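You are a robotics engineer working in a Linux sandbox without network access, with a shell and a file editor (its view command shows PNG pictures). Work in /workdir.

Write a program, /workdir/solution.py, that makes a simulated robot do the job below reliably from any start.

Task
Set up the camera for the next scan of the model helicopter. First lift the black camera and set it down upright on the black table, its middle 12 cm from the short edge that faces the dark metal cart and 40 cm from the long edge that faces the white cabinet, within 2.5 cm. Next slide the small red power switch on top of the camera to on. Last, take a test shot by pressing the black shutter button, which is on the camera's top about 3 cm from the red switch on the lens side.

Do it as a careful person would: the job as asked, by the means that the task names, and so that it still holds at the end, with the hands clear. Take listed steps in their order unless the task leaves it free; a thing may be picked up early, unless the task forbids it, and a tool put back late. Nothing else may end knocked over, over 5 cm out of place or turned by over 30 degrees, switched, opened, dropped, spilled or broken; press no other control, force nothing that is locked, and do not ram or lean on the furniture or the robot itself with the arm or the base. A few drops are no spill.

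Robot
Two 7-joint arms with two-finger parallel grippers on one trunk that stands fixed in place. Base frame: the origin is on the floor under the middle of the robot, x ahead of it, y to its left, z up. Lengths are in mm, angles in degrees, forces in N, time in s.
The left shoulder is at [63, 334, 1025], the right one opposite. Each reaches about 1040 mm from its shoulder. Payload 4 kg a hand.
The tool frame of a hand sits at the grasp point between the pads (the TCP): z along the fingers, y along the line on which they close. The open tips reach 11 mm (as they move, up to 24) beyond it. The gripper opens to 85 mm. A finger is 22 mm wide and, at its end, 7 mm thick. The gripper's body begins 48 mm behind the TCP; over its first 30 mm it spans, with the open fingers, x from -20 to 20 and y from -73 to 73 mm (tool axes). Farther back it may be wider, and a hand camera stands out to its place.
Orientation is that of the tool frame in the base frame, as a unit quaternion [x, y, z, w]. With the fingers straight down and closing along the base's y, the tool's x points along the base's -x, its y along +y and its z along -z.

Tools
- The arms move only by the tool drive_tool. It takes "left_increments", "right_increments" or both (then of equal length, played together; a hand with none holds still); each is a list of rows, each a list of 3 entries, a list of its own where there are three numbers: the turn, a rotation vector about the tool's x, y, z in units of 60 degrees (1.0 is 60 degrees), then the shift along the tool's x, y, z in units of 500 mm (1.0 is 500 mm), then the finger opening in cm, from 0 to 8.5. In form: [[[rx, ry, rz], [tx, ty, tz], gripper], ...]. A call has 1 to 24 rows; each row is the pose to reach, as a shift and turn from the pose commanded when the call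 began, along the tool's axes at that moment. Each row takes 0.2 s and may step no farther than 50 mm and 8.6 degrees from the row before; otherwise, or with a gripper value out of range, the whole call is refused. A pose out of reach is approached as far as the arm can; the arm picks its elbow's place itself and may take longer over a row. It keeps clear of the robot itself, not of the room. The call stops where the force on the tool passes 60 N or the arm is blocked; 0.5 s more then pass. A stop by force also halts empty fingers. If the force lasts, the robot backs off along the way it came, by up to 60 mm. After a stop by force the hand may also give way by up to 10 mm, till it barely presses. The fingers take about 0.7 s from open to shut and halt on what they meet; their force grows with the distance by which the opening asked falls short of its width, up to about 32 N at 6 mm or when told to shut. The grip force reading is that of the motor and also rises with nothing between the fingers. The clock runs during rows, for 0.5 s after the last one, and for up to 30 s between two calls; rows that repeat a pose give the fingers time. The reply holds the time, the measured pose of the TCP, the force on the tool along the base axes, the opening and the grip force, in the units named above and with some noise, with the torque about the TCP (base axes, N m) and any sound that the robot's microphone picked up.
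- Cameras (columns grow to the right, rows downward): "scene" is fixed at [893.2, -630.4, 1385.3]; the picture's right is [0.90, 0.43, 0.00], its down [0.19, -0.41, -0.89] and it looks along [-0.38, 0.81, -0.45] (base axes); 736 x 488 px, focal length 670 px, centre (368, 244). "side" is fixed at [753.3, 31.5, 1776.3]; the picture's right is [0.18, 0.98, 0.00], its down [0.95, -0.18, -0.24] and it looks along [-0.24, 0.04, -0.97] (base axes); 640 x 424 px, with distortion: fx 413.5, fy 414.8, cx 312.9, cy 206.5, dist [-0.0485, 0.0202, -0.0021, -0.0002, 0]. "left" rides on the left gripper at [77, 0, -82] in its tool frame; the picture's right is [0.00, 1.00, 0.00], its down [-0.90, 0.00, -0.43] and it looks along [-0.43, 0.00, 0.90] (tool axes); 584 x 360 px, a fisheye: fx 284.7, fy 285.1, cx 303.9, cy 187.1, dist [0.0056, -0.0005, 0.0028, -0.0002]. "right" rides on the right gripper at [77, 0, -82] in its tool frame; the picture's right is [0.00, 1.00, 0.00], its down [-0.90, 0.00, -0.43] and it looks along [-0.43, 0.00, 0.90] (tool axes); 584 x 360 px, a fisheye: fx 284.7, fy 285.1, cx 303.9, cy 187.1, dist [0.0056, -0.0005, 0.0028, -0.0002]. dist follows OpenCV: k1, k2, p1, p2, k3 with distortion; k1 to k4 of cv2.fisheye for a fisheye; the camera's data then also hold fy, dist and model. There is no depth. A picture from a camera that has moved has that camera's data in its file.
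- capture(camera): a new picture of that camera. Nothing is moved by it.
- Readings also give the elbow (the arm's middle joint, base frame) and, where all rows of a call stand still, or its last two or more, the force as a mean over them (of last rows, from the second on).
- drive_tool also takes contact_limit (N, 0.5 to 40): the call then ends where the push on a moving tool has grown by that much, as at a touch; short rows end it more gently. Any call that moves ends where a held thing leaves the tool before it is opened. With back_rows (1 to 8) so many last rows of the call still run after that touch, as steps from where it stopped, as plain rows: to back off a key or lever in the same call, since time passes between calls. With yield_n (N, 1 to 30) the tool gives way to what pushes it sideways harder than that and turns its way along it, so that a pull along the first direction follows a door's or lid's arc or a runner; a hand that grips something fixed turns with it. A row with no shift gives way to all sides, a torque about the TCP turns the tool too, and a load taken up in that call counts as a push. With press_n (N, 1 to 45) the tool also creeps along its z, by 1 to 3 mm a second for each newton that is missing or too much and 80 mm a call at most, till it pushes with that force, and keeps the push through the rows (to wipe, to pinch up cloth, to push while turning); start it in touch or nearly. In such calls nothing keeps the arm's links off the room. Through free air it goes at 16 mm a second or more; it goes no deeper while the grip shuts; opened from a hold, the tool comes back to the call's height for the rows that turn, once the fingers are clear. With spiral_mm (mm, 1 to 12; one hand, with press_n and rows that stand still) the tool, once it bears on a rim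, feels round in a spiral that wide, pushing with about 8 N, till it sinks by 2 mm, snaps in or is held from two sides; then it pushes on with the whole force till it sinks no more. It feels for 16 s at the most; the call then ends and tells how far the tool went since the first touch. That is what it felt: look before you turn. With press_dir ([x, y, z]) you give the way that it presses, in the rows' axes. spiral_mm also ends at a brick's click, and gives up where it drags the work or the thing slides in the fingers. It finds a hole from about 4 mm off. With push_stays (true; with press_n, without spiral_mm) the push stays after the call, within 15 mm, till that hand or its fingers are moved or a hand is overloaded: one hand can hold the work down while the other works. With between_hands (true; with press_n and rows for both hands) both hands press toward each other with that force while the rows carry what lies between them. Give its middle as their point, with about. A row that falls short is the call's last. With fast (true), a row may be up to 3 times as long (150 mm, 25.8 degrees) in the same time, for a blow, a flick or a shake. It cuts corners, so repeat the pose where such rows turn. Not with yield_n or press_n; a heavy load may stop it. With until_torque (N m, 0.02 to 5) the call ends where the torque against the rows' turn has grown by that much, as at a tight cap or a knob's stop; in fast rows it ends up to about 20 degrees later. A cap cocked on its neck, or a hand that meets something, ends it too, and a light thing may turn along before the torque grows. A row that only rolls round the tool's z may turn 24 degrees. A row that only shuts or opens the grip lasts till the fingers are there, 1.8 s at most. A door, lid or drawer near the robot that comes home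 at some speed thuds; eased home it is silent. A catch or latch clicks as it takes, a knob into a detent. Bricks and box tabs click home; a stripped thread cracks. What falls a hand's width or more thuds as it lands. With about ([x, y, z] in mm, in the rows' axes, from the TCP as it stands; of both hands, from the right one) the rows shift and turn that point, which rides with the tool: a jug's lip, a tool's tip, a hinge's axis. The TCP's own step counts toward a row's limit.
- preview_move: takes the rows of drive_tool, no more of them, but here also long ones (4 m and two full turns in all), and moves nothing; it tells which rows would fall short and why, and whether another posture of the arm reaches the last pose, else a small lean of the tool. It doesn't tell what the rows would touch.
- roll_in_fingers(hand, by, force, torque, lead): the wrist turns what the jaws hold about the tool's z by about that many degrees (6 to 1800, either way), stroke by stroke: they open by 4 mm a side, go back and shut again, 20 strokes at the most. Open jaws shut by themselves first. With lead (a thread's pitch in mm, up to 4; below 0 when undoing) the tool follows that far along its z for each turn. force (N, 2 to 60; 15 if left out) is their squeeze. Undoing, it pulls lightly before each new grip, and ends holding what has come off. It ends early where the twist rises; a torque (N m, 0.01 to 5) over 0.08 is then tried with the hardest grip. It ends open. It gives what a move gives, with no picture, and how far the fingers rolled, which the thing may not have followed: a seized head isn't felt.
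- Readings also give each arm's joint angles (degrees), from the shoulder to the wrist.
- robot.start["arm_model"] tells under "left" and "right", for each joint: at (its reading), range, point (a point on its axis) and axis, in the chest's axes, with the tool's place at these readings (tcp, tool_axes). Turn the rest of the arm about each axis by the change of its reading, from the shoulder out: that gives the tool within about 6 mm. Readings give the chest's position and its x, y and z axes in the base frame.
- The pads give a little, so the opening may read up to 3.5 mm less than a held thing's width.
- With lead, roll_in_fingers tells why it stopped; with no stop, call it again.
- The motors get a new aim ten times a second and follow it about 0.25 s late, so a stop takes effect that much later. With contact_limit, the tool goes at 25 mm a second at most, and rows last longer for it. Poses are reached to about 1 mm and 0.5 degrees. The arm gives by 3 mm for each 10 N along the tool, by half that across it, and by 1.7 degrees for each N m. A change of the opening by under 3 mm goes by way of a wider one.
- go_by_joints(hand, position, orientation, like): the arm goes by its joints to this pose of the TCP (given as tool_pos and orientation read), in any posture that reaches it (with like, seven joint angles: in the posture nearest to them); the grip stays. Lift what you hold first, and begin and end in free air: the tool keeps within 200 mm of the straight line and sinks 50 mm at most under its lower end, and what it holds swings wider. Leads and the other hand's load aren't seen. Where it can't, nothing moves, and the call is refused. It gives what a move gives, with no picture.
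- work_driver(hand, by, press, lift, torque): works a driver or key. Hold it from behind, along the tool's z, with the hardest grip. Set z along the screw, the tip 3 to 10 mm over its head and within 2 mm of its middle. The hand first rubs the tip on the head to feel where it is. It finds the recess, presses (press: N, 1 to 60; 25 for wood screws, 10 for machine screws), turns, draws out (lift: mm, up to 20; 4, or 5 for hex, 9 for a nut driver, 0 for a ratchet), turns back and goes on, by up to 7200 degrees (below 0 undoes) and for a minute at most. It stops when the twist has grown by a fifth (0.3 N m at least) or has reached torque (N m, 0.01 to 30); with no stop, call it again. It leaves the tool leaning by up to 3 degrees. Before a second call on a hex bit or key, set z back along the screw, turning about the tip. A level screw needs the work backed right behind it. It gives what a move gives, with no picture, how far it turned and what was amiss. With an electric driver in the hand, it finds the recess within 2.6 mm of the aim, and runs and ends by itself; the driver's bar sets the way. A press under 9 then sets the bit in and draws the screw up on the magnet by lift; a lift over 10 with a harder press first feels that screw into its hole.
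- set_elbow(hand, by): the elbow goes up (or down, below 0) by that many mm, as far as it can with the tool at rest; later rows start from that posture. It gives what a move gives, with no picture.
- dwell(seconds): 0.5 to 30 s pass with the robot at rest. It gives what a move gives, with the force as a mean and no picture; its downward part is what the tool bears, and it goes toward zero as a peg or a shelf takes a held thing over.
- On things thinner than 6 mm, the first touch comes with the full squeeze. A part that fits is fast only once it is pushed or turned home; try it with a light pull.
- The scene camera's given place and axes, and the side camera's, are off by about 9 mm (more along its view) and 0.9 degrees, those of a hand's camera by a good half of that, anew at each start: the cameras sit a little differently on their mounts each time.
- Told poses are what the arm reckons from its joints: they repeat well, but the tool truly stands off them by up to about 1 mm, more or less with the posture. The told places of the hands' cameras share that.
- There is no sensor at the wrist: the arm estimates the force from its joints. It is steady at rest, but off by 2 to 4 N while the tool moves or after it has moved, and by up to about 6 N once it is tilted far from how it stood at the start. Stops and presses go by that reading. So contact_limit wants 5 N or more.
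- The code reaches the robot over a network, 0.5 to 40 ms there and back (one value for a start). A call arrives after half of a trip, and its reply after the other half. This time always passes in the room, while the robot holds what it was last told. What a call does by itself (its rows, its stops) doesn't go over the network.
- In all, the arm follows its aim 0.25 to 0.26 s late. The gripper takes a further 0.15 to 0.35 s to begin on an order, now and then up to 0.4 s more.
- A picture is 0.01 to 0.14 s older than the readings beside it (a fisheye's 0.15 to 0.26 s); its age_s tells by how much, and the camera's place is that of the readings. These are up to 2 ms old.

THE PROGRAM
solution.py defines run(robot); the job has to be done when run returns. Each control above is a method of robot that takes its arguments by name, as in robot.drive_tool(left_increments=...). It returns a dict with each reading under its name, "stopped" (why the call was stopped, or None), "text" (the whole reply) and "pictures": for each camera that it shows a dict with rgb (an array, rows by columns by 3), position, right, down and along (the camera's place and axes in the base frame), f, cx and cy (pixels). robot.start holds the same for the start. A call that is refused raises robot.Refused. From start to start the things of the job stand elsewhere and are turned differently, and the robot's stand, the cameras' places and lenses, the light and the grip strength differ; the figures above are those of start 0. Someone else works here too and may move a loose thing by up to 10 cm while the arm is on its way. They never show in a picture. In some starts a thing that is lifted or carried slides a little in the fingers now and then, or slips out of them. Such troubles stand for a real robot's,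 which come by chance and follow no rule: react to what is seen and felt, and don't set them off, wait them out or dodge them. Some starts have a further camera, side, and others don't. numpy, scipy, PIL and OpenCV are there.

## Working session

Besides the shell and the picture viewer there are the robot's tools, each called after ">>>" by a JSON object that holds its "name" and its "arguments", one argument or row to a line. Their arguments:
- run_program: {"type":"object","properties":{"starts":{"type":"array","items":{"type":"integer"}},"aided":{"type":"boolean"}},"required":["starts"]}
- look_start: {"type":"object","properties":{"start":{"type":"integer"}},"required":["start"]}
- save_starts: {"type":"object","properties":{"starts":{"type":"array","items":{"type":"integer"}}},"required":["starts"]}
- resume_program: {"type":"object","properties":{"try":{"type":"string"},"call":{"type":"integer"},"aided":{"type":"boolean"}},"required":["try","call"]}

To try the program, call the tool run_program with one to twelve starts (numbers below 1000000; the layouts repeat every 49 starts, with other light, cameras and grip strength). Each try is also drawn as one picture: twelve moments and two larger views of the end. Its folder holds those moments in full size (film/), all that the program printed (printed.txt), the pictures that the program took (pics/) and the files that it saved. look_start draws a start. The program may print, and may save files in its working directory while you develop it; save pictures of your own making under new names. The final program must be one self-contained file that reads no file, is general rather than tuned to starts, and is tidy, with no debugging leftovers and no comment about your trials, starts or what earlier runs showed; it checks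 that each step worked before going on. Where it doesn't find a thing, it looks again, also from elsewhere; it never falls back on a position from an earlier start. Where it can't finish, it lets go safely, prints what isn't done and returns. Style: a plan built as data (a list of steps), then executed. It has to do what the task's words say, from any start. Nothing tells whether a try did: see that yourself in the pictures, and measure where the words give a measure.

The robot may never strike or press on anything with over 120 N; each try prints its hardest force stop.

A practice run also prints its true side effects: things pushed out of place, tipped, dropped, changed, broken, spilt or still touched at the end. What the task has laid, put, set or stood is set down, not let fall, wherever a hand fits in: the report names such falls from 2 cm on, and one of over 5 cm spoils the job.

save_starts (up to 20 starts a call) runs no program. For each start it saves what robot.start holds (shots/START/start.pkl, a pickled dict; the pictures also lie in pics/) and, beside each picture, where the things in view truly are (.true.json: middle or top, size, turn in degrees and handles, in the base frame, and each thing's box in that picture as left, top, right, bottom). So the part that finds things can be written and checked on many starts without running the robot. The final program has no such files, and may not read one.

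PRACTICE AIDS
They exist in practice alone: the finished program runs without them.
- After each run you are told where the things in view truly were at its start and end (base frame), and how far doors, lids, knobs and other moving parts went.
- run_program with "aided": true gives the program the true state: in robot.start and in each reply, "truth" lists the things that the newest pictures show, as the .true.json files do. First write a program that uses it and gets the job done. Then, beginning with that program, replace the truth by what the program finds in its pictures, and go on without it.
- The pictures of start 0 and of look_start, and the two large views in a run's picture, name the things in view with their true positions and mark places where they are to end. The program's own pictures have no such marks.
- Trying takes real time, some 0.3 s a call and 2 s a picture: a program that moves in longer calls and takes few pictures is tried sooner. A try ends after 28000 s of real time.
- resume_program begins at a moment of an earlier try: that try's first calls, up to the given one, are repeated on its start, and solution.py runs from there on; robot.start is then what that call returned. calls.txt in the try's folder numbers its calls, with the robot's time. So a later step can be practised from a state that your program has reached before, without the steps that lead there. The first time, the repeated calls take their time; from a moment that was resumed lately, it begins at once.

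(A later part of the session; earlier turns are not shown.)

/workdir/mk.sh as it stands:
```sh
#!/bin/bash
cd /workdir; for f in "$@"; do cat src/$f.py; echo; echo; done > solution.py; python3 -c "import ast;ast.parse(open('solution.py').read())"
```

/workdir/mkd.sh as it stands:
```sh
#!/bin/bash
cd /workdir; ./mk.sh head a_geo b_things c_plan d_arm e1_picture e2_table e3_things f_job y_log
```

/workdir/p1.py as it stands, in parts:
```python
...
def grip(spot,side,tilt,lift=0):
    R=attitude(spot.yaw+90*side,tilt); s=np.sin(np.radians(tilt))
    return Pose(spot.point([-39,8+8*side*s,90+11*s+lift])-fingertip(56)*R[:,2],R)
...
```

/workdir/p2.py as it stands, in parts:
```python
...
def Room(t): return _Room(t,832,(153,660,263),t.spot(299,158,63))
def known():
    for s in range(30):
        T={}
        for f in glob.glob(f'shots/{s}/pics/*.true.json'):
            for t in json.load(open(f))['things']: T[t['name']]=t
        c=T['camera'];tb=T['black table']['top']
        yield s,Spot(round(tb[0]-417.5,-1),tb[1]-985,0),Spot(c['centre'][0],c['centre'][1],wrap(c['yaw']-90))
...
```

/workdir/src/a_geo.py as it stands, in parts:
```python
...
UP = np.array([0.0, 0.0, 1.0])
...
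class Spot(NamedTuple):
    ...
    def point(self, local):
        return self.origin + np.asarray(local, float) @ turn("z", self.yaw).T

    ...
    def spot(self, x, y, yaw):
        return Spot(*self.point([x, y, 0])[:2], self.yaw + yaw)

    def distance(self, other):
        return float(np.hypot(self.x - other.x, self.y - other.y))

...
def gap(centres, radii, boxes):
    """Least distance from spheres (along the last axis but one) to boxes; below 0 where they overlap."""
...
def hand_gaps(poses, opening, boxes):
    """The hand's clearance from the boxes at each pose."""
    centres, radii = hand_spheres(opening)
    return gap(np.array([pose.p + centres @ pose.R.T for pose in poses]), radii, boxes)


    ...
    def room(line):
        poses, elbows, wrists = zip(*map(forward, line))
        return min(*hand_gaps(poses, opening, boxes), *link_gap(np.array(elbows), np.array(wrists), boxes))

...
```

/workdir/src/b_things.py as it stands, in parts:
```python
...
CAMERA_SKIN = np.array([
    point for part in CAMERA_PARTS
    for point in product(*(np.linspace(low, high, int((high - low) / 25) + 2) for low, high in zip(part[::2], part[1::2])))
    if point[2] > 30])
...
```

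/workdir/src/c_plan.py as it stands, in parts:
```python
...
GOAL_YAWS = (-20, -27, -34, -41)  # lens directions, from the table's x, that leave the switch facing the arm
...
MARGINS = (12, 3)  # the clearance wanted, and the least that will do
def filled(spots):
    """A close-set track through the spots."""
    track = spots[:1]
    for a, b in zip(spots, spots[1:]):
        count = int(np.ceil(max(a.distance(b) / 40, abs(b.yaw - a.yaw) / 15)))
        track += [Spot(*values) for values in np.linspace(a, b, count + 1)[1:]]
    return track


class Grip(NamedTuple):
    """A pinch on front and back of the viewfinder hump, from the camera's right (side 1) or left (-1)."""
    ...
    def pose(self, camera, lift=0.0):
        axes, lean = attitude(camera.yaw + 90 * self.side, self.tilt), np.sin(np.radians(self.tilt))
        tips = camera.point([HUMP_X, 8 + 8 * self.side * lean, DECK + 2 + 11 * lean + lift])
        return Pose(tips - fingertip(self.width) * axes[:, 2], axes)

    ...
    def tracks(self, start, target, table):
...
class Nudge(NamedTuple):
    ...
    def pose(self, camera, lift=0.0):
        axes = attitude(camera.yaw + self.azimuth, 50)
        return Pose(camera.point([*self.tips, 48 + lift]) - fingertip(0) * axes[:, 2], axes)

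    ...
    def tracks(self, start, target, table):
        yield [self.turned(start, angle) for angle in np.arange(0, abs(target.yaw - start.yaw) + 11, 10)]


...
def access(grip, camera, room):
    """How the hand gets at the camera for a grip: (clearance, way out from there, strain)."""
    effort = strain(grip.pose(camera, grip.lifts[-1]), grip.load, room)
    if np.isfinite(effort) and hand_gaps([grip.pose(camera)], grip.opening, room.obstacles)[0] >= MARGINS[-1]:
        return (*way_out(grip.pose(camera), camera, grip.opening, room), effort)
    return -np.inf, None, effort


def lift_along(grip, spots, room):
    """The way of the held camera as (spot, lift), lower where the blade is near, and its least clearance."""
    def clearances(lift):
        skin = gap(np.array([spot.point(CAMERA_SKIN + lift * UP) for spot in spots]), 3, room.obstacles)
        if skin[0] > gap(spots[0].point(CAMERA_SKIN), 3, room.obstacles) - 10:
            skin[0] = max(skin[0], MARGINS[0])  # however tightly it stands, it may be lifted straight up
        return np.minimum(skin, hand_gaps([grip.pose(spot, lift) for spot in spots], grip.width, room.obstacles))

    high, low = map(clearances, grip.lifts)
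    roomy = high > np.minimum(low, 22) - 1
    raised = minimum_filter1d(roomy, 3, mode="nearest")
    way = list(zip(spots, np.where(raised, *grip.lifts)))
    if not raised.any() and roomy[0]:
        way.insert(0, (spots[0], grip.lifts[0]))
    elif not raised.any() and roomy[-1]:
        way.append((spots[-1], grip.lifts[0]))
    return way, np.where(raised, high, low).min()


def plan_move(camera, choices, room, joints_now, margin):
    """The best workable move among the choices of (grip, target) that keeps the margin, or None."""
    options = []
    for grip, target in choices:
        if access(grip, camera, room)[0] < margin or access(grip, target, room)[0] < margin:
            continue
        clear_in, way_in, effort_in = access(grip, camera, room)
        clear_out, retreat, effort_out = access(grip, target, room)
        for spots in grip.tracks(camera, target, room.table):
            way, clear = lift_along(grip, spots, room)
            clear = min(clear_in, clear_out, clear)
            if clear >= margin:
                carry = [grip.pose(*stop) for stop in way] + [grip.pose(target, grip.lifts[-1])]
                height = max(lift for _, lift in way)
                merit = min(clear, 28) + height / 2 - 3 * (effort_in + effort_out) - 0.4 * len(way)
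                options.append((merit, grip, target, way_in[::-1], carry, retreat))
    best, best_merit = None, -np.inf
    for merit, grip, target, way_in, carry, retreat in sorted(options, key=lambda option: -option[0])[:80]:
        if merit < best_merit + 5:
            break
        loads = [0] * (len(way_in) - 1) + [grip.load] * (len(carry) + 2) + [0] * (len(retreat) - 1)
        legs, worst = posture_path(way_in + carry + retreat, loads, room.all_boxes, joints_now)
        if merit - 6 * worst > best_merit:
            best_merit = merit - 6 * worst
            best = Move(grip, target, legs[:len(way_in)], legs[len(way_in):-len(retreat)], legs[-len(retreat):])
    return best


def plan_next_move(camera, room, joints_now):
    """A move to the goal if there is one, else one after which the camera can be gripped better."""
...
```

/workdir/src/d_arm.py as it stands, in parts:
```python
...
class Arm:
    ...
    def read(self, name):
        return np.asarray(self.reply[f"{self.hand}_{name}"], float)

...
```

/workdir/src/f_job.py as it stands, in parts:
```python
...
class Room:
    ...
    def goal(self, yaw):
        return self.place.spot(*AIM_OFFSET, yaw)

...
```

```bash
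cd /workdir; python3 - <<'E'
s=open('src/c_plan.py').read()
i=s.index('def lift_along'); j=s.index('def plan_move')
s=s[:i]+'''def lift_along(grip, spots, room):
    """The way of the held camera as (spot, lift), lower where the blade is near, and its least clearance."""
    def clearances(lift):
        skin = gap(np.array([spot.point(CAMERA_SKIN + lift * UP) for spot in spots]), 3, room.obstacles)
        if skin[0] > gap(spots[0].point(CAMERA_SKIN), 3, room.obstacles) - 10:
            skin[0] = max(skin[0], MARGINS[0])  # however tightly it stands, it may be lifted straight up
        return np.minimum(skin, hand_gaps([grip.pose(spot, lift) for spot in spots], grip.width, room.obstacles))

    high, low = map(clearances, grip.lifts)
    raised = minimum_filter1d(high > np.minimum(low, 22) - 1, 5, mode="nearest")[::2]
    way = list(zip(spots[::2], np.where(raised, *grip.lifts)))
    roomiest = high[::2].argmax()
    if not raised.any() and high[2 * roomiest] >= MARGINS[0]:
        way[roomiest:roomiest] = [(spots[2 * roomiest], lift) for lift in grip.lifts[::-1]]
    return way, low.min()


'''+s[j:]
s=s.replace('''    """A close-set track through the spots."""''','''    """A close-set track through the spots; every second spot of it is a waypoint."""''')
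s=s.replace("count = int(np.ceil(max(a.distance(b) / 40, abs(b.yaw - a.yaw) / 15)))","count = 2 * int(np.ceil(max(a.distance(b) / 40, abs(b.yaw - a.yaw) / 15)))")
s=s.replace("np.arange(0, abs(target.yaw - start.yaw) + 11, 10)","np.arange(0, abs(target.yaw - start.yaw) + 11, 5)")
open('src/c_plan.py','w').write(s)
E
./mkd.sh; python3 p2.py | sed -E 's/.*\| (\(1, [67].*)/... \1/' | cut -c1-130
```

```text
0 (400.0, -100.0) [259. 147.] -18 (1, 78)->(432,-34) ______^__ cl13 tq31.7 tr5 0.6s 
1 (450.0, -50.0) [252. 140.] -79 (1, 78)->(432,-41) _______^____ cl15 tq34.3 tr4 0.3s 
2 (400.0, -50.0) [94. 80.] -53 (1, 60)->(432,-27) ^^^^^________ cl21 tq33.2 tr5 0.3s 
3 (350.0, -100.0) [104. 124.] -86 (1, 60)->(432,-20) ^^^^^^_____^_ cl28 tq32.7 tr3 0.3s 
4 (400.0, -150.0) [142.  79.] -76 (1, 60)->(432,-20) ^^^_____^^_ cl27 tq32.0 tr5 0.3s 
5 (400.0, -100.0) [ 75. 154.] 17 (1, 78)->(432,-27) ^^^^^^^^^_____^_ cl22 tq32.4 tr4 0.5s 
6 (400.0, -150.0) [151. 158.] -97 (1, 78)->(432,-27) ^^^^^_____^^_ cl22 tq32.8 tr6 0.5s 
7 (350.0, -100.0) [281. 121.] -116 (1, 78)->(432,-34) ___________^__ cl14 tq33.2 tr4 0.8s 
8 (450.0, -100.0) [303.  59.] -101 (1, 78)->(432,-41) ____^_______ cl12 tq33.7 tr4 0.2s 
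9 (350.0, -100.0) [99. 76.] -141 (1, 60)->(432,-20) ^^^^^_______^^_ cl28 tq32.7 tr4 0.9s 
... (1, 78)->(432,-34) ^^^^_____^____ cl21 tq32.9 tr5 5.4s 
11 (350.0, -50.0) [264. 106.] 14 (1, 78)->(432,-41) __^______ cl15 tq32.2 tr4 0.6s 
... (1, 60)->(432,-20) ^^____^^_ cl28 tq32.5 tr2 3.0s 
... (1, 78)->(432,-34) ^^^^_____^____ cl21 tq32.9 tr4 5.7s 
... (1, 60)->(432,-20) ^^____^^_ cl28 tq30.3 tr4 1.4s 
... (1, 60)->(432,-20) ^^____^^_ cl28 tq32.5 tr4 2.4s 
... (1, 60)->(432,-20) ^^^____^^_ cl27 tq33.1 tr4 2.4s 
... (1, 60)->(432,-20) ^^^____^^_ cl27 tq32.2 tr6 2.7s 
... (1, 78)->(432,-34) ^^^^_____^____ cl21 tq32.9 tr5 4.0s 
19 (400.0, -100.0) [274. 144.] -109 (1, 78)->(432,-20) ____________^__ cl20 tq33.7 tr4 0.8s 
20 (400.0, -100.0) [242. 137.] -60 (1, 60)->(432,-20) _______^^_ cl28 tq32.9 tr5 0.5s 
... (1, 60)->(432,-27) ^^^^_______ cl21 tq33.2 tr5 4.4s 
22 (350.0, -100.0) [167. 115.] -76 (1, 60)->(432,-20) ^^^^_____^^_ cl28 tq32.7 tr4 0.4s 
... (1, 78)->(432,-34) ^^^^_____^____ cl21 tq32.9 tr7 5.0s 
... (1, 60)->(432,-27) ^^^^_______ cl21 tq33.2 tr4 3.5s 
25 (400.0, -50.0) [ 91. 113.] -13 (1, 78)->(432,-27) ^^^^^^^_____^_ cl22 tq32.8 tr5 0.5s 
26 (450.0, -50.0) [105. 104.] -119 (1, 78)->(432,-34) ^^^^^^^^^^_______ cl15 tq34.1 tr4 0.3s 
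27 (400.0, -50.0) [144. 136.] -68 (1, 78)->(432,-27) ^^^^_____^^_ cl22 tq33.2 tr4 0.5s 
28 (400.0, -150.0) [280. 114.] 5 (1, 78)->(432,-41) _^______ cl14 tq32.3 tr4 0.5s 
29 (450.0, -100.0) [103.  94.] -66 (1, 78)->(432,-34) ^^^^^^^_______ cl15 tq32.9 tr6 0.4s 
```

```bash
cd /workdir; python3 - <<'E'
s=open('src/c_plan.py').read()
s=s.replace('''mode="nearest")[::2]
    way = list(zip(spots[::2], np.where(raised, *grip.lifts)))
    roomiest = high[::2].argmax()
    if not raised.any() and''','''mode="nearest")
    way = list(zip(spots, np.where(raised, *grip.lifts)))[::2]
    roomiest = high[::2].argmax()
    if not raised[::2].any() and''').replace("return way, low.min()","return way, np.where(raised, high, low).min()")
open('src/c_plan.py','w').write(s)
E
./mkd.sh; python3 - <<'E'
exec(open('/workdir/p2.py').read().split("if __name__")[0])
s,table,cam=next(known()); room=Room(table)
for g in (Grip(1,60),Grip(1,78)):
  for yaw in GOAL_YAWS:
    t=room.goal(yaw); print(g,yaw,'in %.0f out %.0f'%(access(g,cam,room)[0],access(g,t,room)[0]),'effort %.1f %.1f'%(access(g,cam,room)[2],access(g,t,room)[2]),[(round(c),len(w)) for w,c in (lift_along(g,sp,room) for sp in g.tracks(cam,t,table))])
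m=plan_next_move(cam,room,np.array([20,20,0,90,0,60,-30.]))
print(m.grip,m.target,hand_gaps([p for p,_ in m.way_in],76,room.obstacles),hand_gaps([p for p,_ in m.carry],56,room.obstacles),hand_gaps([p for p,_ in m.way_out],76,room.obstacles))
E
```

```text
Grip(side=1, tilt=60) -20 in 32 out 31 effort 0.0 1.1 [(12, 8), (12, 7), (8, 7), (12, 9), (-2, 8)]
Grip(side=1, tilt=60) -27 in 32 out 22 effort 0.0 0.6 [(8, 8), (12, 9), (5, 7), (12, 11), (-2, 10)]
Grip(side=1, tilt=60) -34 in 32 out 14 effort 0.0 0.5 [(0, 8), (12, 8), (-3, 8), (12, 11), (-2, 9)]
Grip(side=1, tilt=60) -41 in 32 out 5 effort 0.0 0.4 [(-5, 8), (8, 8), (-7, 8), (6, 11), (-2, 9)]
Grip(side=1, tilt=78) -20 in 23 out 23 effort 0.0 0.5 [(12, 8), (12, 7), (8, 7), (12, 9), (12, 8)]
Grip(side=1, tilt=78) -27 in 23 out 23 effort 0.0 0.4 [(12, 8), (12, 7), (11, 7), (12, 9), (12, 8)]
Grip(side=1, tilt=78) -34 in 23 out 23 effort 0.0 0.4 [(12, 8), (12, 10), (11, 8), (12, 11), (12, 11)]
Grip(side=1, tilt=78) -41 in 23 out 23 effort 0.0 0.3 [(11, 8), (12, 10), (9, 8), (12, 11), (12, 11)]
Grip(side=1, tilt=78) Spot(x=np.float64(832.0), y=np.float64(17.0), yaw=-34) [103.3  77.4  73.2  44.9] [33.4 23.  23.9 18.4 14.5 22.6 16.1 22.6 22.6] [ 31.4  40.2 100.4  98.8 121.5]
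```

```bash
cd /workdir; python3 - <<'E'
s=open('src/c_plan.py').read()
s=s.replace("room.obstacles) - 10:\n            skin[0] = max(skin[0], MARGINS[0])  # however","room.obstacles) - 5:\n            skin[0] = np.inf  # however")
open('src/c_plan.py','w').write(s)
E
./mkd.sh; python3 p2.py | sed -E 's/.*\| (\(1, [67].*)/... \1/' | grep -oE "(cl[0-9-]+|FAIL|^[0-9]+ )" | tr '\n' ' '; python3 p2.py | grep -vc '\^'
```

```text
0  cl20 1  cl15 2  cl21 3  cl28 4  cl27 5  cl28 6  cl22 7  cl14 8  cl12 9  cl28 cl21 11  cl15 cl28 cl21 cl28 cl28 cl27 cl27 cl21 19  cl20 20  cl28 cl21 22  cl28 cl21 cl21 25  cl22 26  cl15 27  cl22 28  cl23 29  cl15 0
```

>>> {"name": "run_program", "arguments": {
  "starts": [56,68,70,72,77,58]
}}

```text
start 56: the program ran to its end; ended at 152 s after 121 calls; force stops 0; side effects: none; picture: runs/016_start56/film.png
truly, at the start (base frame, mm): camera middle [631.0, 21.0, 804.0], turned -26.0 degrees; black table top [768.0, 885.0, 750.0], turned -90.0 degrees; camera power switch middle [634.0, 79.0, 843.0], slid to 0.0 (shut 0.0, open 10.0); shutter button middle [619.0, 45.0, 839.0], slid to -0.0 (shut 0.0, open 2.0); lens flap middle [611.0, -53.0, 900.0], turned to 170.0 degrees (shut 0.0, open 170.0); battery lid middle [596.0, 68.0, 827.0], turned to -0.0 degrees (shut 0.0, open 110.0); battery lid latch middle [572.0, 72.0, 806.0], slid to 0.0 (shut 0.0, open 14.0); zoom ring middle [633.0, -8.0, 800.0], turned to 0.0 degrees (shut 0.0, open 70.0); mode dial middle [697.0, 35.0, 844.0], turned to 0.0 degrees (shut 0.0, open 120.0); upper rotor middle [795.0, 335.0, 944.0], turned to 0.0 degrees (shut 0.0, open 360.0)
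truly, at the end (base frame, mm): camera middle [783.0, 18.0, 804.0], turned 56.0 degrees; black table top [768.0, 885.0, 750.0], turned -90.0 degrees; camera power switch middle [735.0, 23.0, 843.0], slid to 10.0 (shut 0.0, open 10.0); shutter button middle [758.0, 10.0, 839.0], slid to -0.0 (shut 0.0, open 2.0); lens flap middle [854.0, -13.0, 899.0], turned to 169.9 degrees (shut 0.0, open 170.0); battery lid middle [731.0, -10.0, 827.0], turned to -0.0 degrees (shut 0.0, open 110.0); mode dial middle [780.0, 85.0, 844.0], turned to 0.0 degrees (shut 0.0, open 120.0); battery lid latch middle [724.0, -33.0, 806.0], slid to 0.0 (shut 0.0, open 14.0); zoom ring middle [812.0, 15.0, 800.0], turned to 0.0 degrees (shut 0.0, open 70.0); upper rotor middle [795.0, 335.0, 944.0], turned to 0.0 degrees (shut 0.0, open 360.0); lower rotor middle [791.0, 337.0, 913.0], turned to -0.0 degrees (shut 0.0, open 360.0); tape strip middle [480.0, 474.0, 750.0], turned -90.0 degrees; large rock middle [587.0, 458.0, 800.0], turned -110.0 degrees; model helicopter middle [785.0, 340.0, 886.0], turned -78.0 degrees; rotor switch middle [810.0, 350.0, 885.0], slid to 0.0 (shut 0.0, open 12.0); tape strip middle [563.0, 567.0, 750.0], turned 0.0 degrees
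truly, parts that move: camera power switch slides from 0 (shut) to 10 (open) mm: 0 at the start, 0 to 10 on the way, 10 at the end; shutter button slides from 0 (shut) to 2 (open) mm: -0 at the start, -0 to 1.5 on the way, -0 at the end; lens flap turns from 0 (shut) to 170 (open) degrees: 170 at the start, 169.9 to 170 on the way, 169.9 at the end; battery lid turns from 0 (shut) to 110 (open) degrees: -0 at the start, -0 to -0 on the way, -0 at the end; battery lid latch slides from 0 (shut) to 14 (open) mm: 0 at the start, 0 to 0 on the way, 0 at the end; zoom ring turns from 0 (shut) to 70 (open) degrees: 0 at the start, 0 to 0 on the way, 0 at the end; mode dial turns from 0 (shut) to 120 (open) degrees: 0 at the start, 0 to 0 on the way, 0 at the end; upper rotor turns from 0 (shut) to 360 (open) degrees: 0 at the start, 0 to 0 on the way, 0 at the end
Done: move the left arm out of the way.
Done: find the table.
Done: measure the table's edges.
Done: find the helicopter and its rotor blade.
MOVE from [279.8 120.6] -116 ((1, 78), array([432.8, 117. ]), -34, 14, [18, 18, 18, 18, 18, 18, 18, 18, 18, 18, 18, 38, 18, 18])
Done: lift the camera and set it down at its place.
Done: slide the power switch to on.
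Done: press the shutter button.
Done: take the hand away and check the result.

start 68: the program ran to its end; ended at 179 s after 139 calls; force stops 0; side effects: none; picture: runs/016_start68/film.png
truly, at the start (base frame, mm): camera middle [674.0, 44.0, 804.0], turned -19.0 degrees; black table top [818.0, 885.0, 750.0], turned -90.0 degrees; camera power switch middle [670.0, 102.0, 843.0], slid to 0.0 (shut 0.0, open 10.0); shutter button middle [660.0, 67.0, 839.0], slid to -0.0 (shut 0.0, open 2.0); battery lid middle [634.0, 87.0, 827.0], turned to -0.0 degrees (shut 0.0, open 110.0); battery lid latch middle [610.0, 88.0, 806.0], slid to 0.0 (shut 0.0, open 14.0); lens flap middle [663.0, -31.0, 900.0], turned to 170.0 degrees (shut 0.0, open 170.0); mode dial middle [739.0, 66.0, 844.0], turned to 0.0 degrees (shut 0.0, open 120.0); zoom ring middle [680.0, 16.0, 800.0], turned to 0.0 degrees (shut 0.0, open 70.0)
truly, at the end (base frame, mm): camera middle [832.0, 19.0, 804.0], turned 62.0 degrees; black table top [818.0, 885.0, 750.0], turned -90.0 degrees; camera power switch middle [783.0, 19.0, 843.0], slid to 10.0 (shut 0.0, open 10.0); shutter button middle [807.0, 9.0, 839.0], slid to -0.0 (shut 0.0, open 2.0); lens flap middle [905.0, -3.0, 899.0], turned to 169.9 degrees (shut 0.0, open 170.0); battery lid middle [783.0, -14.0, 827.0], turned to -0.0 degrees (shut 0.0, open 110.0); mode dial middle [821.0, 86.0, 844.0], turned to 0.0 degrees (shut 0.0, open 120.0); battery lid latch middle [779.0, -38.0, 806.0], slid to 0.0 (shut 0.0, open 14.0); zoom ring middle [861.0, 20.0, 800.0], turned to 0.1 degrees (shut 0.0, open 70.0); upper rotor middle [845.0, 335.0, 944.0], turned to 0.0 degrees (shut 0.0, open 360.0); lower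 rotor middle [841.0, 337.0, 913.0], turned to -0.0 degrees (shut 0.0, open 360.0); tape strip middle [530.0, 474.0, 750.0], turned -90.0 degrees; model helicopter middle [835.0, 340.0, 886.0], turned -78.0 degrees; large rock middle [637.0, 458.0, 800.0], turned -110.0 degrees; rotor switch middle [860.0, 350.0, 885.0], slid to 0.0 (shut 0.0, open 12.0); tape strip middle [613.0, 567.0, 750.0], turned 0.0 degrees
truly, parts that move: camera power switch slides from 0 (shut) to 10 (open) mm: 0 at the start, 0 to 10 on the way, 10 at the end; shutter button slides from 0 (shut) to 2 (open) mm: -0 at the start, -0 to 1.5 on the way, -0 at the end; battery lid turns from 0 (shut) to 110 (open) degrees: -0 at the start, -0 to 0.4 on the way, -0 at the end; battery lid latch slides from 0 (shut) to 14 (open) mm: 0 at the start, 0 to 0 on the way, 0 at the end; lens flap turns from 0 (shut) to 170 (open) degrees: 170 at the start, 169.9 to 170 on the way, 169.9 at the end; mode dial turns from 0 (shut) to 120 (open) degrees: 0 at the start, 0 to 0 on the way, 0 at the end; zoom ring turns from 0 (shut) to 70 (open) degrees: 0 at the start, 0 to 0.1 on the way, 0.1 at the end; upper rotor turns from 0 (shut) to 360 (open) degrees: 0 at the start, 0 to 0 on the way, 0 at the end
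Done: move the left arm out of the way.
Done: find the table.
Done: measure the table's edges.
Done: find the helicopter and its rotor blade.
MOVE from [273.1 143.4] -110 ((1, 78), array([432.1, 117. ]), -20, 16, [18, 18, 18, 18, 18, 18, 18, 18, 18, 18, 18, 18, 18, 38, 18, 18])
The camera slipped out of the fingers.
MOVE from [267.  153.9] -23 ((1, 78), array([432.1, 117. ]), -27, 11, [18, 18, 18, 18, 18, 18, 18, 18, 38, 38, 18])
Done: lift the camera and set it down at its place.
Done: slide the power switch to on.
Done: press the shutter button.
Done: take the hand away and check the result.

start 70: the program ran to its end; ended at 206 s after 152 calls; force stops 0; side effects: none; picture: runs/016_start70/film.png
truly, at the start (base frame, mm): camera middle [612.0, 78.0, 804.0], turned -162.0 degrees; black table top [818.0, 935.0, 750.0], turned -90.0 degrees; camera power switch middle [651.0, 35.0, 843.0], slid to 0.0 (shut 0.0, open 10.0); shutter button middle [638.0, 68.0, 839.0], slid to -0.0 (shut 0.0, open 2.0); lens flap middle [575.0, 145.0, 900.0], turned to 170.0 degrees (shut 0.0, open 170.0); mode dial middle [574.0, 22.0, 844.0], turned to 0.0 degrees (shut 0.0, open 120.0); zoom ring middle [591.0, 97.0, 800.0], turned to 0.0 degrees (shut 0.0, open 70.0); battery lid middle [671.0, 68.0, 827.0], turned to -0.0 degrees (shut 0.0, open 110.0); battery lid latch middle [691.0, 82.0, 806.0], slid to 0.0 (shut 0.0, open 14.0)
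truly, at the end (base frame, mm): camera middle [830.0, 67.0, 804.0], turned 63.0 degrees; black table top [818.0, 935.0, 750.0], turned -90.0 degrees; camera power switch middle [782.0, 67.0, 843.0], slid to 10.0 (shut 0.0, open 10.0); shutter button middle [805.0, 56.0, 839.0], slid to -0.0 (shut 0.0, open 2.0); lens flap middle [903.0, 45.0, 899.0], turned to 169.9 degrees (shut 0.0, open 170.0); battery lid middle [782.0, 33.0, 827.0], turned to -0.0 degrees (shut 0.0, open 110.0); mode dial middle [819.0, 134.0, 844.0], turned to 0.0 degrees (shut 0.0, open 120.0); battery lid latch middle [777.0, 10.0, 806.0], slid to 0.0 (shut 0.0, open 14.0); zoom ring middle [859.0, 68.0, 800.0], turned to 0.0 degrees (shut 0.0, open 70.0); upper rotor middle [845.0, 385.0, 944.0], turned to 0.0 degrees (shut 0.0, open 360.0); lower rotor middle [841.0, 387.0, 913.0], turned to -0.0 degrees (shut 0.0, open 360.0); tape strip middle [530.0, 524.0, 750.0], turned -90.0 degrees; model helicopter middle [835.0, 390.0, 886.0], turned -78.0 degrees; rotor switch middle [860.0, 400.0, 885.0], slid to 0.0 (shut 0.0, open 12.0); large rock middle [637.0, 508.0, 800.0], turned -110.0 degrees; tape strip middle [613.0, 617.0, 750.0], turned 0.0 degrees
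truly, parts that move: camera power switch slides from 0 (shut) to 10 (open) mm: 0 at the start, 0 to 10 on the way, 10 at the end; shutter button slides from 0 (shut) to 2 (open) mm: -0 at the start, -0 to 1.5 on the way, -0 at the end; lens flap turns from 0 (shut) to 170 (open) degrees: 170 at the start, 169.9 to 170 on the way, 169.9 at the end; mode dial turns from 0 (shut) to 120 (open) degrees: 0 at the start, 0 to 0 on the way, 0 at the end; zoom ring turns from 0 (shut) to 70 (open) degrees: 0 at the start, 0 to 0 on the way, 0 at the end; battery lid turns from 0 (shut) to 110 (open) degrees: -0 at the start, -0 to -0 on the way, -0 at the end; battery lid latch slides from 0 (shut) to 14 (open) mm: 0 at the start, 0 to 0 on the way, 0 at the end; upper rotor turns from 0 (shut) to 360 (open) degrees: 0 at the start, 0 to 0 on the way, 0 at the end
Done: move the left arm out of the way.
Done: find the table.
Done: measure the table's edges.
Done: find the helicopter and its rotor blade.
MOVE from [211.1 127.1] 109 ((-1, 0), array([110.,  72.]), -35, 12, [38, 38, 38, 38, 38, 38, 38, 38, 38, 38, 38, 18])
MOVE from [110.2  72.4] -34 ((1, 60), array([430.1, 117. ]), -27, 12, [38, 38, 38, 38, 38, 18, 18, 18, 18, 18, 18, 18])
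Done: lift the camera and set it down at its place.
Done: slide the power switch to on.
Done: press the shutter button.
Done: take the hand away and check the result.

start 72: the program ran to its end; ended at 247 s after 172 calls; force stops 0; side effects: none; picture: runs/016_start72/film.png
truly, at the start (base frame, mm): camera middle [708.0, -24.0, 804.0], turned -156.0 degrees; black table top [867.0, 885.0, 750.0], turned -90.0 degrees; camera power switch middle [751.0, -63.0, 843.0], slid to 0.0 (shut 0.0, open 10.0); shutter button middle [734.0, -31.0, 839.0], slid to -0.0 (shut 0.0, open 2.0); lens flap middle [664.0, 39.0, 900.0], turned to 170.0 degrees (shut 0.0, open 170.0); mode dial middle [676.0, -84.0, 844.0], turned to 0.0 degrees (shut 0.0, open 120.0)
truly, at the end (base frame, mm): camera middle [881.0, 18.0, 804.0], turned 56.0 degrees; black table top [867.0, 885.0, 750.0], turned -90.0 degrees; camera power switch middle [832.0, 23.0, 843.0], slid to 10.0 (shut 0.0, open 10.0); shutter button middle [855.0, 10.0, 839.0], slid to -0.0 (shut 0.0, open 2.0); lens flap middle [951.0, -13.0, 899.0], turned to 169.8 degrees (shut 0.0, open 170.0); battery lid middle [828.0, -10.0, 827.0], turned to -0.0 degrees (shut 0.0, open 110.0); mode dial middle [877.0, 85.0, 844.0], turned to 0.0 degrees (shut 0.0, open 120.0); battery lid latch middle [821.0, -33.0, 806.0], slid to 0.0 (shut 0.0, open 14.0); zoom ring middle [909.0, 15.0, 800.0], turned to 0.0 degrees (shut 0.0, open 70.0); upper rotor middle [895.0, 335.0, 944.0], turned to 0.0 degrees (shut 0.0, open 360.0); lower rotor middle [891.0, 337.0, 913.0], turned to -0.0 degrees (shut 0.0, open 360.0); model helicopter middle [885.0, 340.0, 886.0], turned -78.0 degrees; rotor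 switch middle [910.0, 350.0, 885.0], slid to 0.0 (shut 0.0, open 12.0); tape strip middle [579.0, 475.0, 750.0], turned -90.0 degrees; large rock middle [687.0, 458.0, 800.0], turned -110.0 degrees
truly, parts that move: camera power switch slides from 0 (shut) to 10 (open) mm: 0 at the start, 0 to 10 on the way, 10 at the end; shutter button slides from 0 (shut) to 2 (open) mm: -0 at the start, -0 to 1.5 on the way, -0 at the end; lens flap turns from 0 (shut) to 170 (open) degrees: 170 at the start, 169.8 to 170 on the way, 169.8 at the end; mode dial turns from 0 (shut) to 120 (open) degrees: 0 at the start, 0 to 0 on the way, 0 at the end; zoom ring turns from 0 (shut) to 70 (open) degrees: 0 at the start, 0 to 0 on the way, 0 at the end; battery lid turns from 0 (shut) to 110 (open) degrees: -0 at the start, -0 to -0 on the way, -0 at the end; battery lid latch slides from 0 (shut) to 14 (open) mm: 0 at the start, 0 to 0 on the way, 0 at the end; upper rotor turns from 0 (shut) to 360 (open) degrees: 0 at the start, 0 to 0 on the way, 0 at the end
Done: move the left arm out of the way.
Done: find the table.
Done: measure the table's edges.
Done: find the helicopter and its rotor blade.
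MOVE from [257.7  74.7] 114 ((-1, 30), array([190.,  72.]), 114, 4, [38, 38, 38, 18])
MOVE from [191.2  72.2] 114 ((1, 0), array([110.,  72.]), -35, 12, [38, 38, 38, 38, 38, 38, 38, 38, 38, 38, 38, 18])
MOVE from [109.4  72. ] -35 ((1, 78), array([429., 117.]), -34, 13, [38, 38, 38, 38, 18, 18, 18, 18, 38, 18, 18, 18, 18])
Done: lift the camera and set it down at its place.
Done: slide the power switch to on.
Done: press the shutter button.
Done: take the hand away and check the result.

start 77: the program ran to its end; ended at 130 s after 108 calls; force stops 0; side effects: none; picture: runs/016_start77/film.png
truly, at the start (base frame, mm): camera middle [680.0, -36.0, 804.0], turned 95.0 degrees; black table top [818.0, 835.0, 750.0], turned -90.0 degrees; camera power switch middle [629.0, -63.0, 843.0], slid to 0.0 (shut 0.0, open 10.0); shutter button middle [665.0, -59.0, 839.0], slid to -0.0 (shut 0.0, open 2.0); mode dial middle [635.0, 14.0, 844.0], turned to 0.0 degrees (shut 0.0, open 120.0); lens flap middle [754.0, -16.0, 900.0], turned to 170.0 degrees (shut 0.0, open 170.0); battery lid middle [657.0, -91.0, 827.0], turned to -0.0 degrees (shut 0.0, open 110.0); zoom ring middle [704.0, -20.0, 800.0], turned to 0.0 degrees (shut 0.0, open 70.0)
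truly, at the end (base frame, mm): camera middle [834.0, -31.0, 804.0], turned 62.0 degrees; black table top [818.0, 835.0, 750.0], turned -90.0 degrees; camera power switch middle [785.0, -31.0, 843.0], slid to 10.0 (shut 0.0, open 10.0); shutter button middle [809.0, -42.0, 839.0], slid to -0.0 (shut 0.0, open 2.0); lens flap middle [907.0, -53.0, 899.0], turned to 169.9 degrees (shut 0.0, open 170.0); battery lid middle [785.0, -65.0, 827.0], turned to -0.0 degrees (shut 0.0, open 110.0); mode dial middle [822.0, 36.0, 844.0], turned to 0.0 degrees (shut 0.0, open 120.0); battery lid latch middle [781.0, -88.0, 806.0], slid to 0.0 (shut 0.0, open 14.0); zoom ring middle [862.0, -30.0, 800.0], turned to 0.0 degrees (shut 0.0, open 70.0); upper rotor middle [845.0, 285.0, 944.0], turned to 0.0 degrees (shut 0.0, open 360.0); lower rotor middle [841.0, 287.0, 913.0], turned to -0.0 degrees (shut 0.0, open 360.0); large rock middle [637.0, 408.0, 800.0], turned -110.0 degrees; tape strip middle [530.0, 424.0, 750.0], turned -90.0 degrees; model helicopter middle [835.0, 290.0, 886.0], turned -78.0 degrees; rotor switch middle [860.0, 300.0, 885.0], slid to 0.0 (shut 0.0, open 12.0); tape strip middle [613.0, 517.0, 750.0], turned 0.0 degrees
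truly, parts that move: camera power switch slides from 0 (shut) to 10 (open) mm: 0 at the start, 0 to 10 on the way, 10 at the end; shutter button slides from 0 (shut) to 2 (open) mm: -0 at the start, -0 to 1.5 on the way, -0 at the end; mode dial turns from 0 (shut) to 120 (open) degrees: 0 at the start, 0 to 0 on the way, 0 at the end; lens flap turns from 0 (shut) to 170 (open) degrees: 170 at the start, 169.9 to 170 on the way, 169.9 at the end; battery lid turns from 0 (shut) to 110 (open) degrees: -0 at the start, -0 to -0 on the way, -0 at the end; zoom ring turns from 0 (shut) to 70 (open) degrees: 0 at the start, 0 to 0 on the way, 0 at the end; battery lid latch slides from 0 (shut) to 14 (open) mm: 0 at the start, 0 to 0 on the way, 0 at the end; upper rotor turns from 0 (shut) to 360 (open) degrees: 0 at the start, 0 to 0 on the way, 0 at the end
Done: move the left arm out of the way.
Done: find the table.
Done: measure the table's edges.
Done: find the helicopter and its rotor blade.
MOVE from [278.2 112.3] 6 ((1, 78), array([431.9, 117. ]), -27, 8, [18, 38, 18, 18, 18, 18, 18, 18])
Done: lift the camera and set it down at its place.
Done: slide the power switch to on.
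Done: press the shutter button.
Done: take the hand away and check the result.

start 58: the program ran to its end; ended at 157 s after 121 calls; force stops 0; side effects: none; picture: runs/016_start58/film.png
truly, at the start (base frame, mm): camera middle [449.0, -24.0, 804.0], turned -51.0 degrees; black table top [768.0, 885.0, 750.0], turned -90.0 degrees; camera power switch middle [476.0, 27.0, 843.0], slid to 0.0 (shut 0.0, open 10.0); shutter button middle [449.0, 3.0, 839.0], slid to -0.0 (shut 0.0, open 2.0); lens flap middle [399.0, -83.0, 900.0], turned to 170.0 degrees (shut 0.0, open 170.0); battery lid middle [437.0, 34.0, 827.0], turned to -0.0 degrees (shut 0.0, open 110.0); mode dial middle [515.0, -40.0, 844.0], turned to 0.0 degrees (shut 0.0, open 120.0); battery lid latch middle [417.0, 47.0, 806.0], slid to 0.0 (shut 0.0, open 14.0); zoom ring middle [438.0, -51.0, 800.0], turned to 0.0 degrees (shut 0.0, open 70.0)
truly, at the end (base frame, mm): camera middle [784.0, 17.0, 804.0], turned 70.0 degrees; black table top [768.0, 885.0, 750.0], turned -90.0 degrees; camera power switch middle [736.0, 10.0, 843.0], slid to 10.0 (shut 0.0, open 10.0); shutter button middle [761.0, 3.0, 839.0], slid to -0.0 (shut 0.0, open 2.0); lens flap middle [860.0, 4.0, 899.0], turned to 169.9 degrees (shut 0.0, open 170.0); battery lid middle [741.0, -23.0, 827.0], turned to -0.0 degrees (shut 0.0, open 110.0); mode dial middle [764.0, 81.0, 844.0], turned to 0.0 degrees (shut 0.0, open 120.0); battery lid latch middle [740.0, -48.0, 806.0], slid to 0.0 (shut 0.0, open 14.0); zoom ring middle [813.0, 21.0, 800.0], turned to 0.0 degrees (shut 0.0, open 70.0); upper rotor middle [795.0, 335.0, 944.0], turned to 0.0 degrees (shut 0.0, open 360.0); lower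 rotor middle [791.0, 337.0, 913.0], turned to -0.0 degrees (shut 0.0, open 360.0); model helicopter middle [785.0, 340.0, 886.0], turned -78.0 degrees; rotor switch middle [810.0, 350.0, 885.0], slid to 0.0 (shut 0.0, open 12.0); large rock middle [587.0, 458.0, 800.0], turned -110.0 degrees
truly, parts that move: camera power switch slides from 0 (shut) to 10 (open) mm: 0 at the start, 0 to 10 on the way, 10 at the end; shutter button slides from 0 (shut) to 2 (open) mm: -0 at the start, -0 to 1.5 on the way, -0 at the end; lens flap turns from 0 (shut) to 170 (open) degrees: 170 at the start, 169.9 to 170 on the way, 169.9 at the end; battery lid turns from 0 (shut) to 110 (open) degrees: -0 at the start, -0 to -0 on the way, -0 at the end; mode dial turns from 0 (shut) to 120 (open) degrees: 0 at the start, 0 to 0 on the way, 0 at the end; battery lid latch slides from 0 (shut) to 14 (open) mm: 0 at the start, 0 to 0 on the way, 0 at the end; zoom ring turns from 0 (shut) to 70 (open) degrees: 0 at the start, 0 to 0 on the way, 0 at the end; upper rotor turns from 0 (shut) to 360 (open) degrees: 0 at the start, 0 to 0 on the way, 0 at the end
Done: move the left arm out of the way.
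Done: find the table.
Done: measure the table's edges.
Done: find the helicopter and its rotor blade.
MOVE from [98.1 75.5] -141 ((1, 60), array([433.2, 117. ]), -20, 15, [38, 38, 38, 38, 38, 38, 18, 18, 18, 18, 18, 18, 38, 38, 18])
Done: lift the camera and set it down at its place.
Done: slide the power switch to on.
Done: press the shutter button.
Done: take the hand away and check the result.
```

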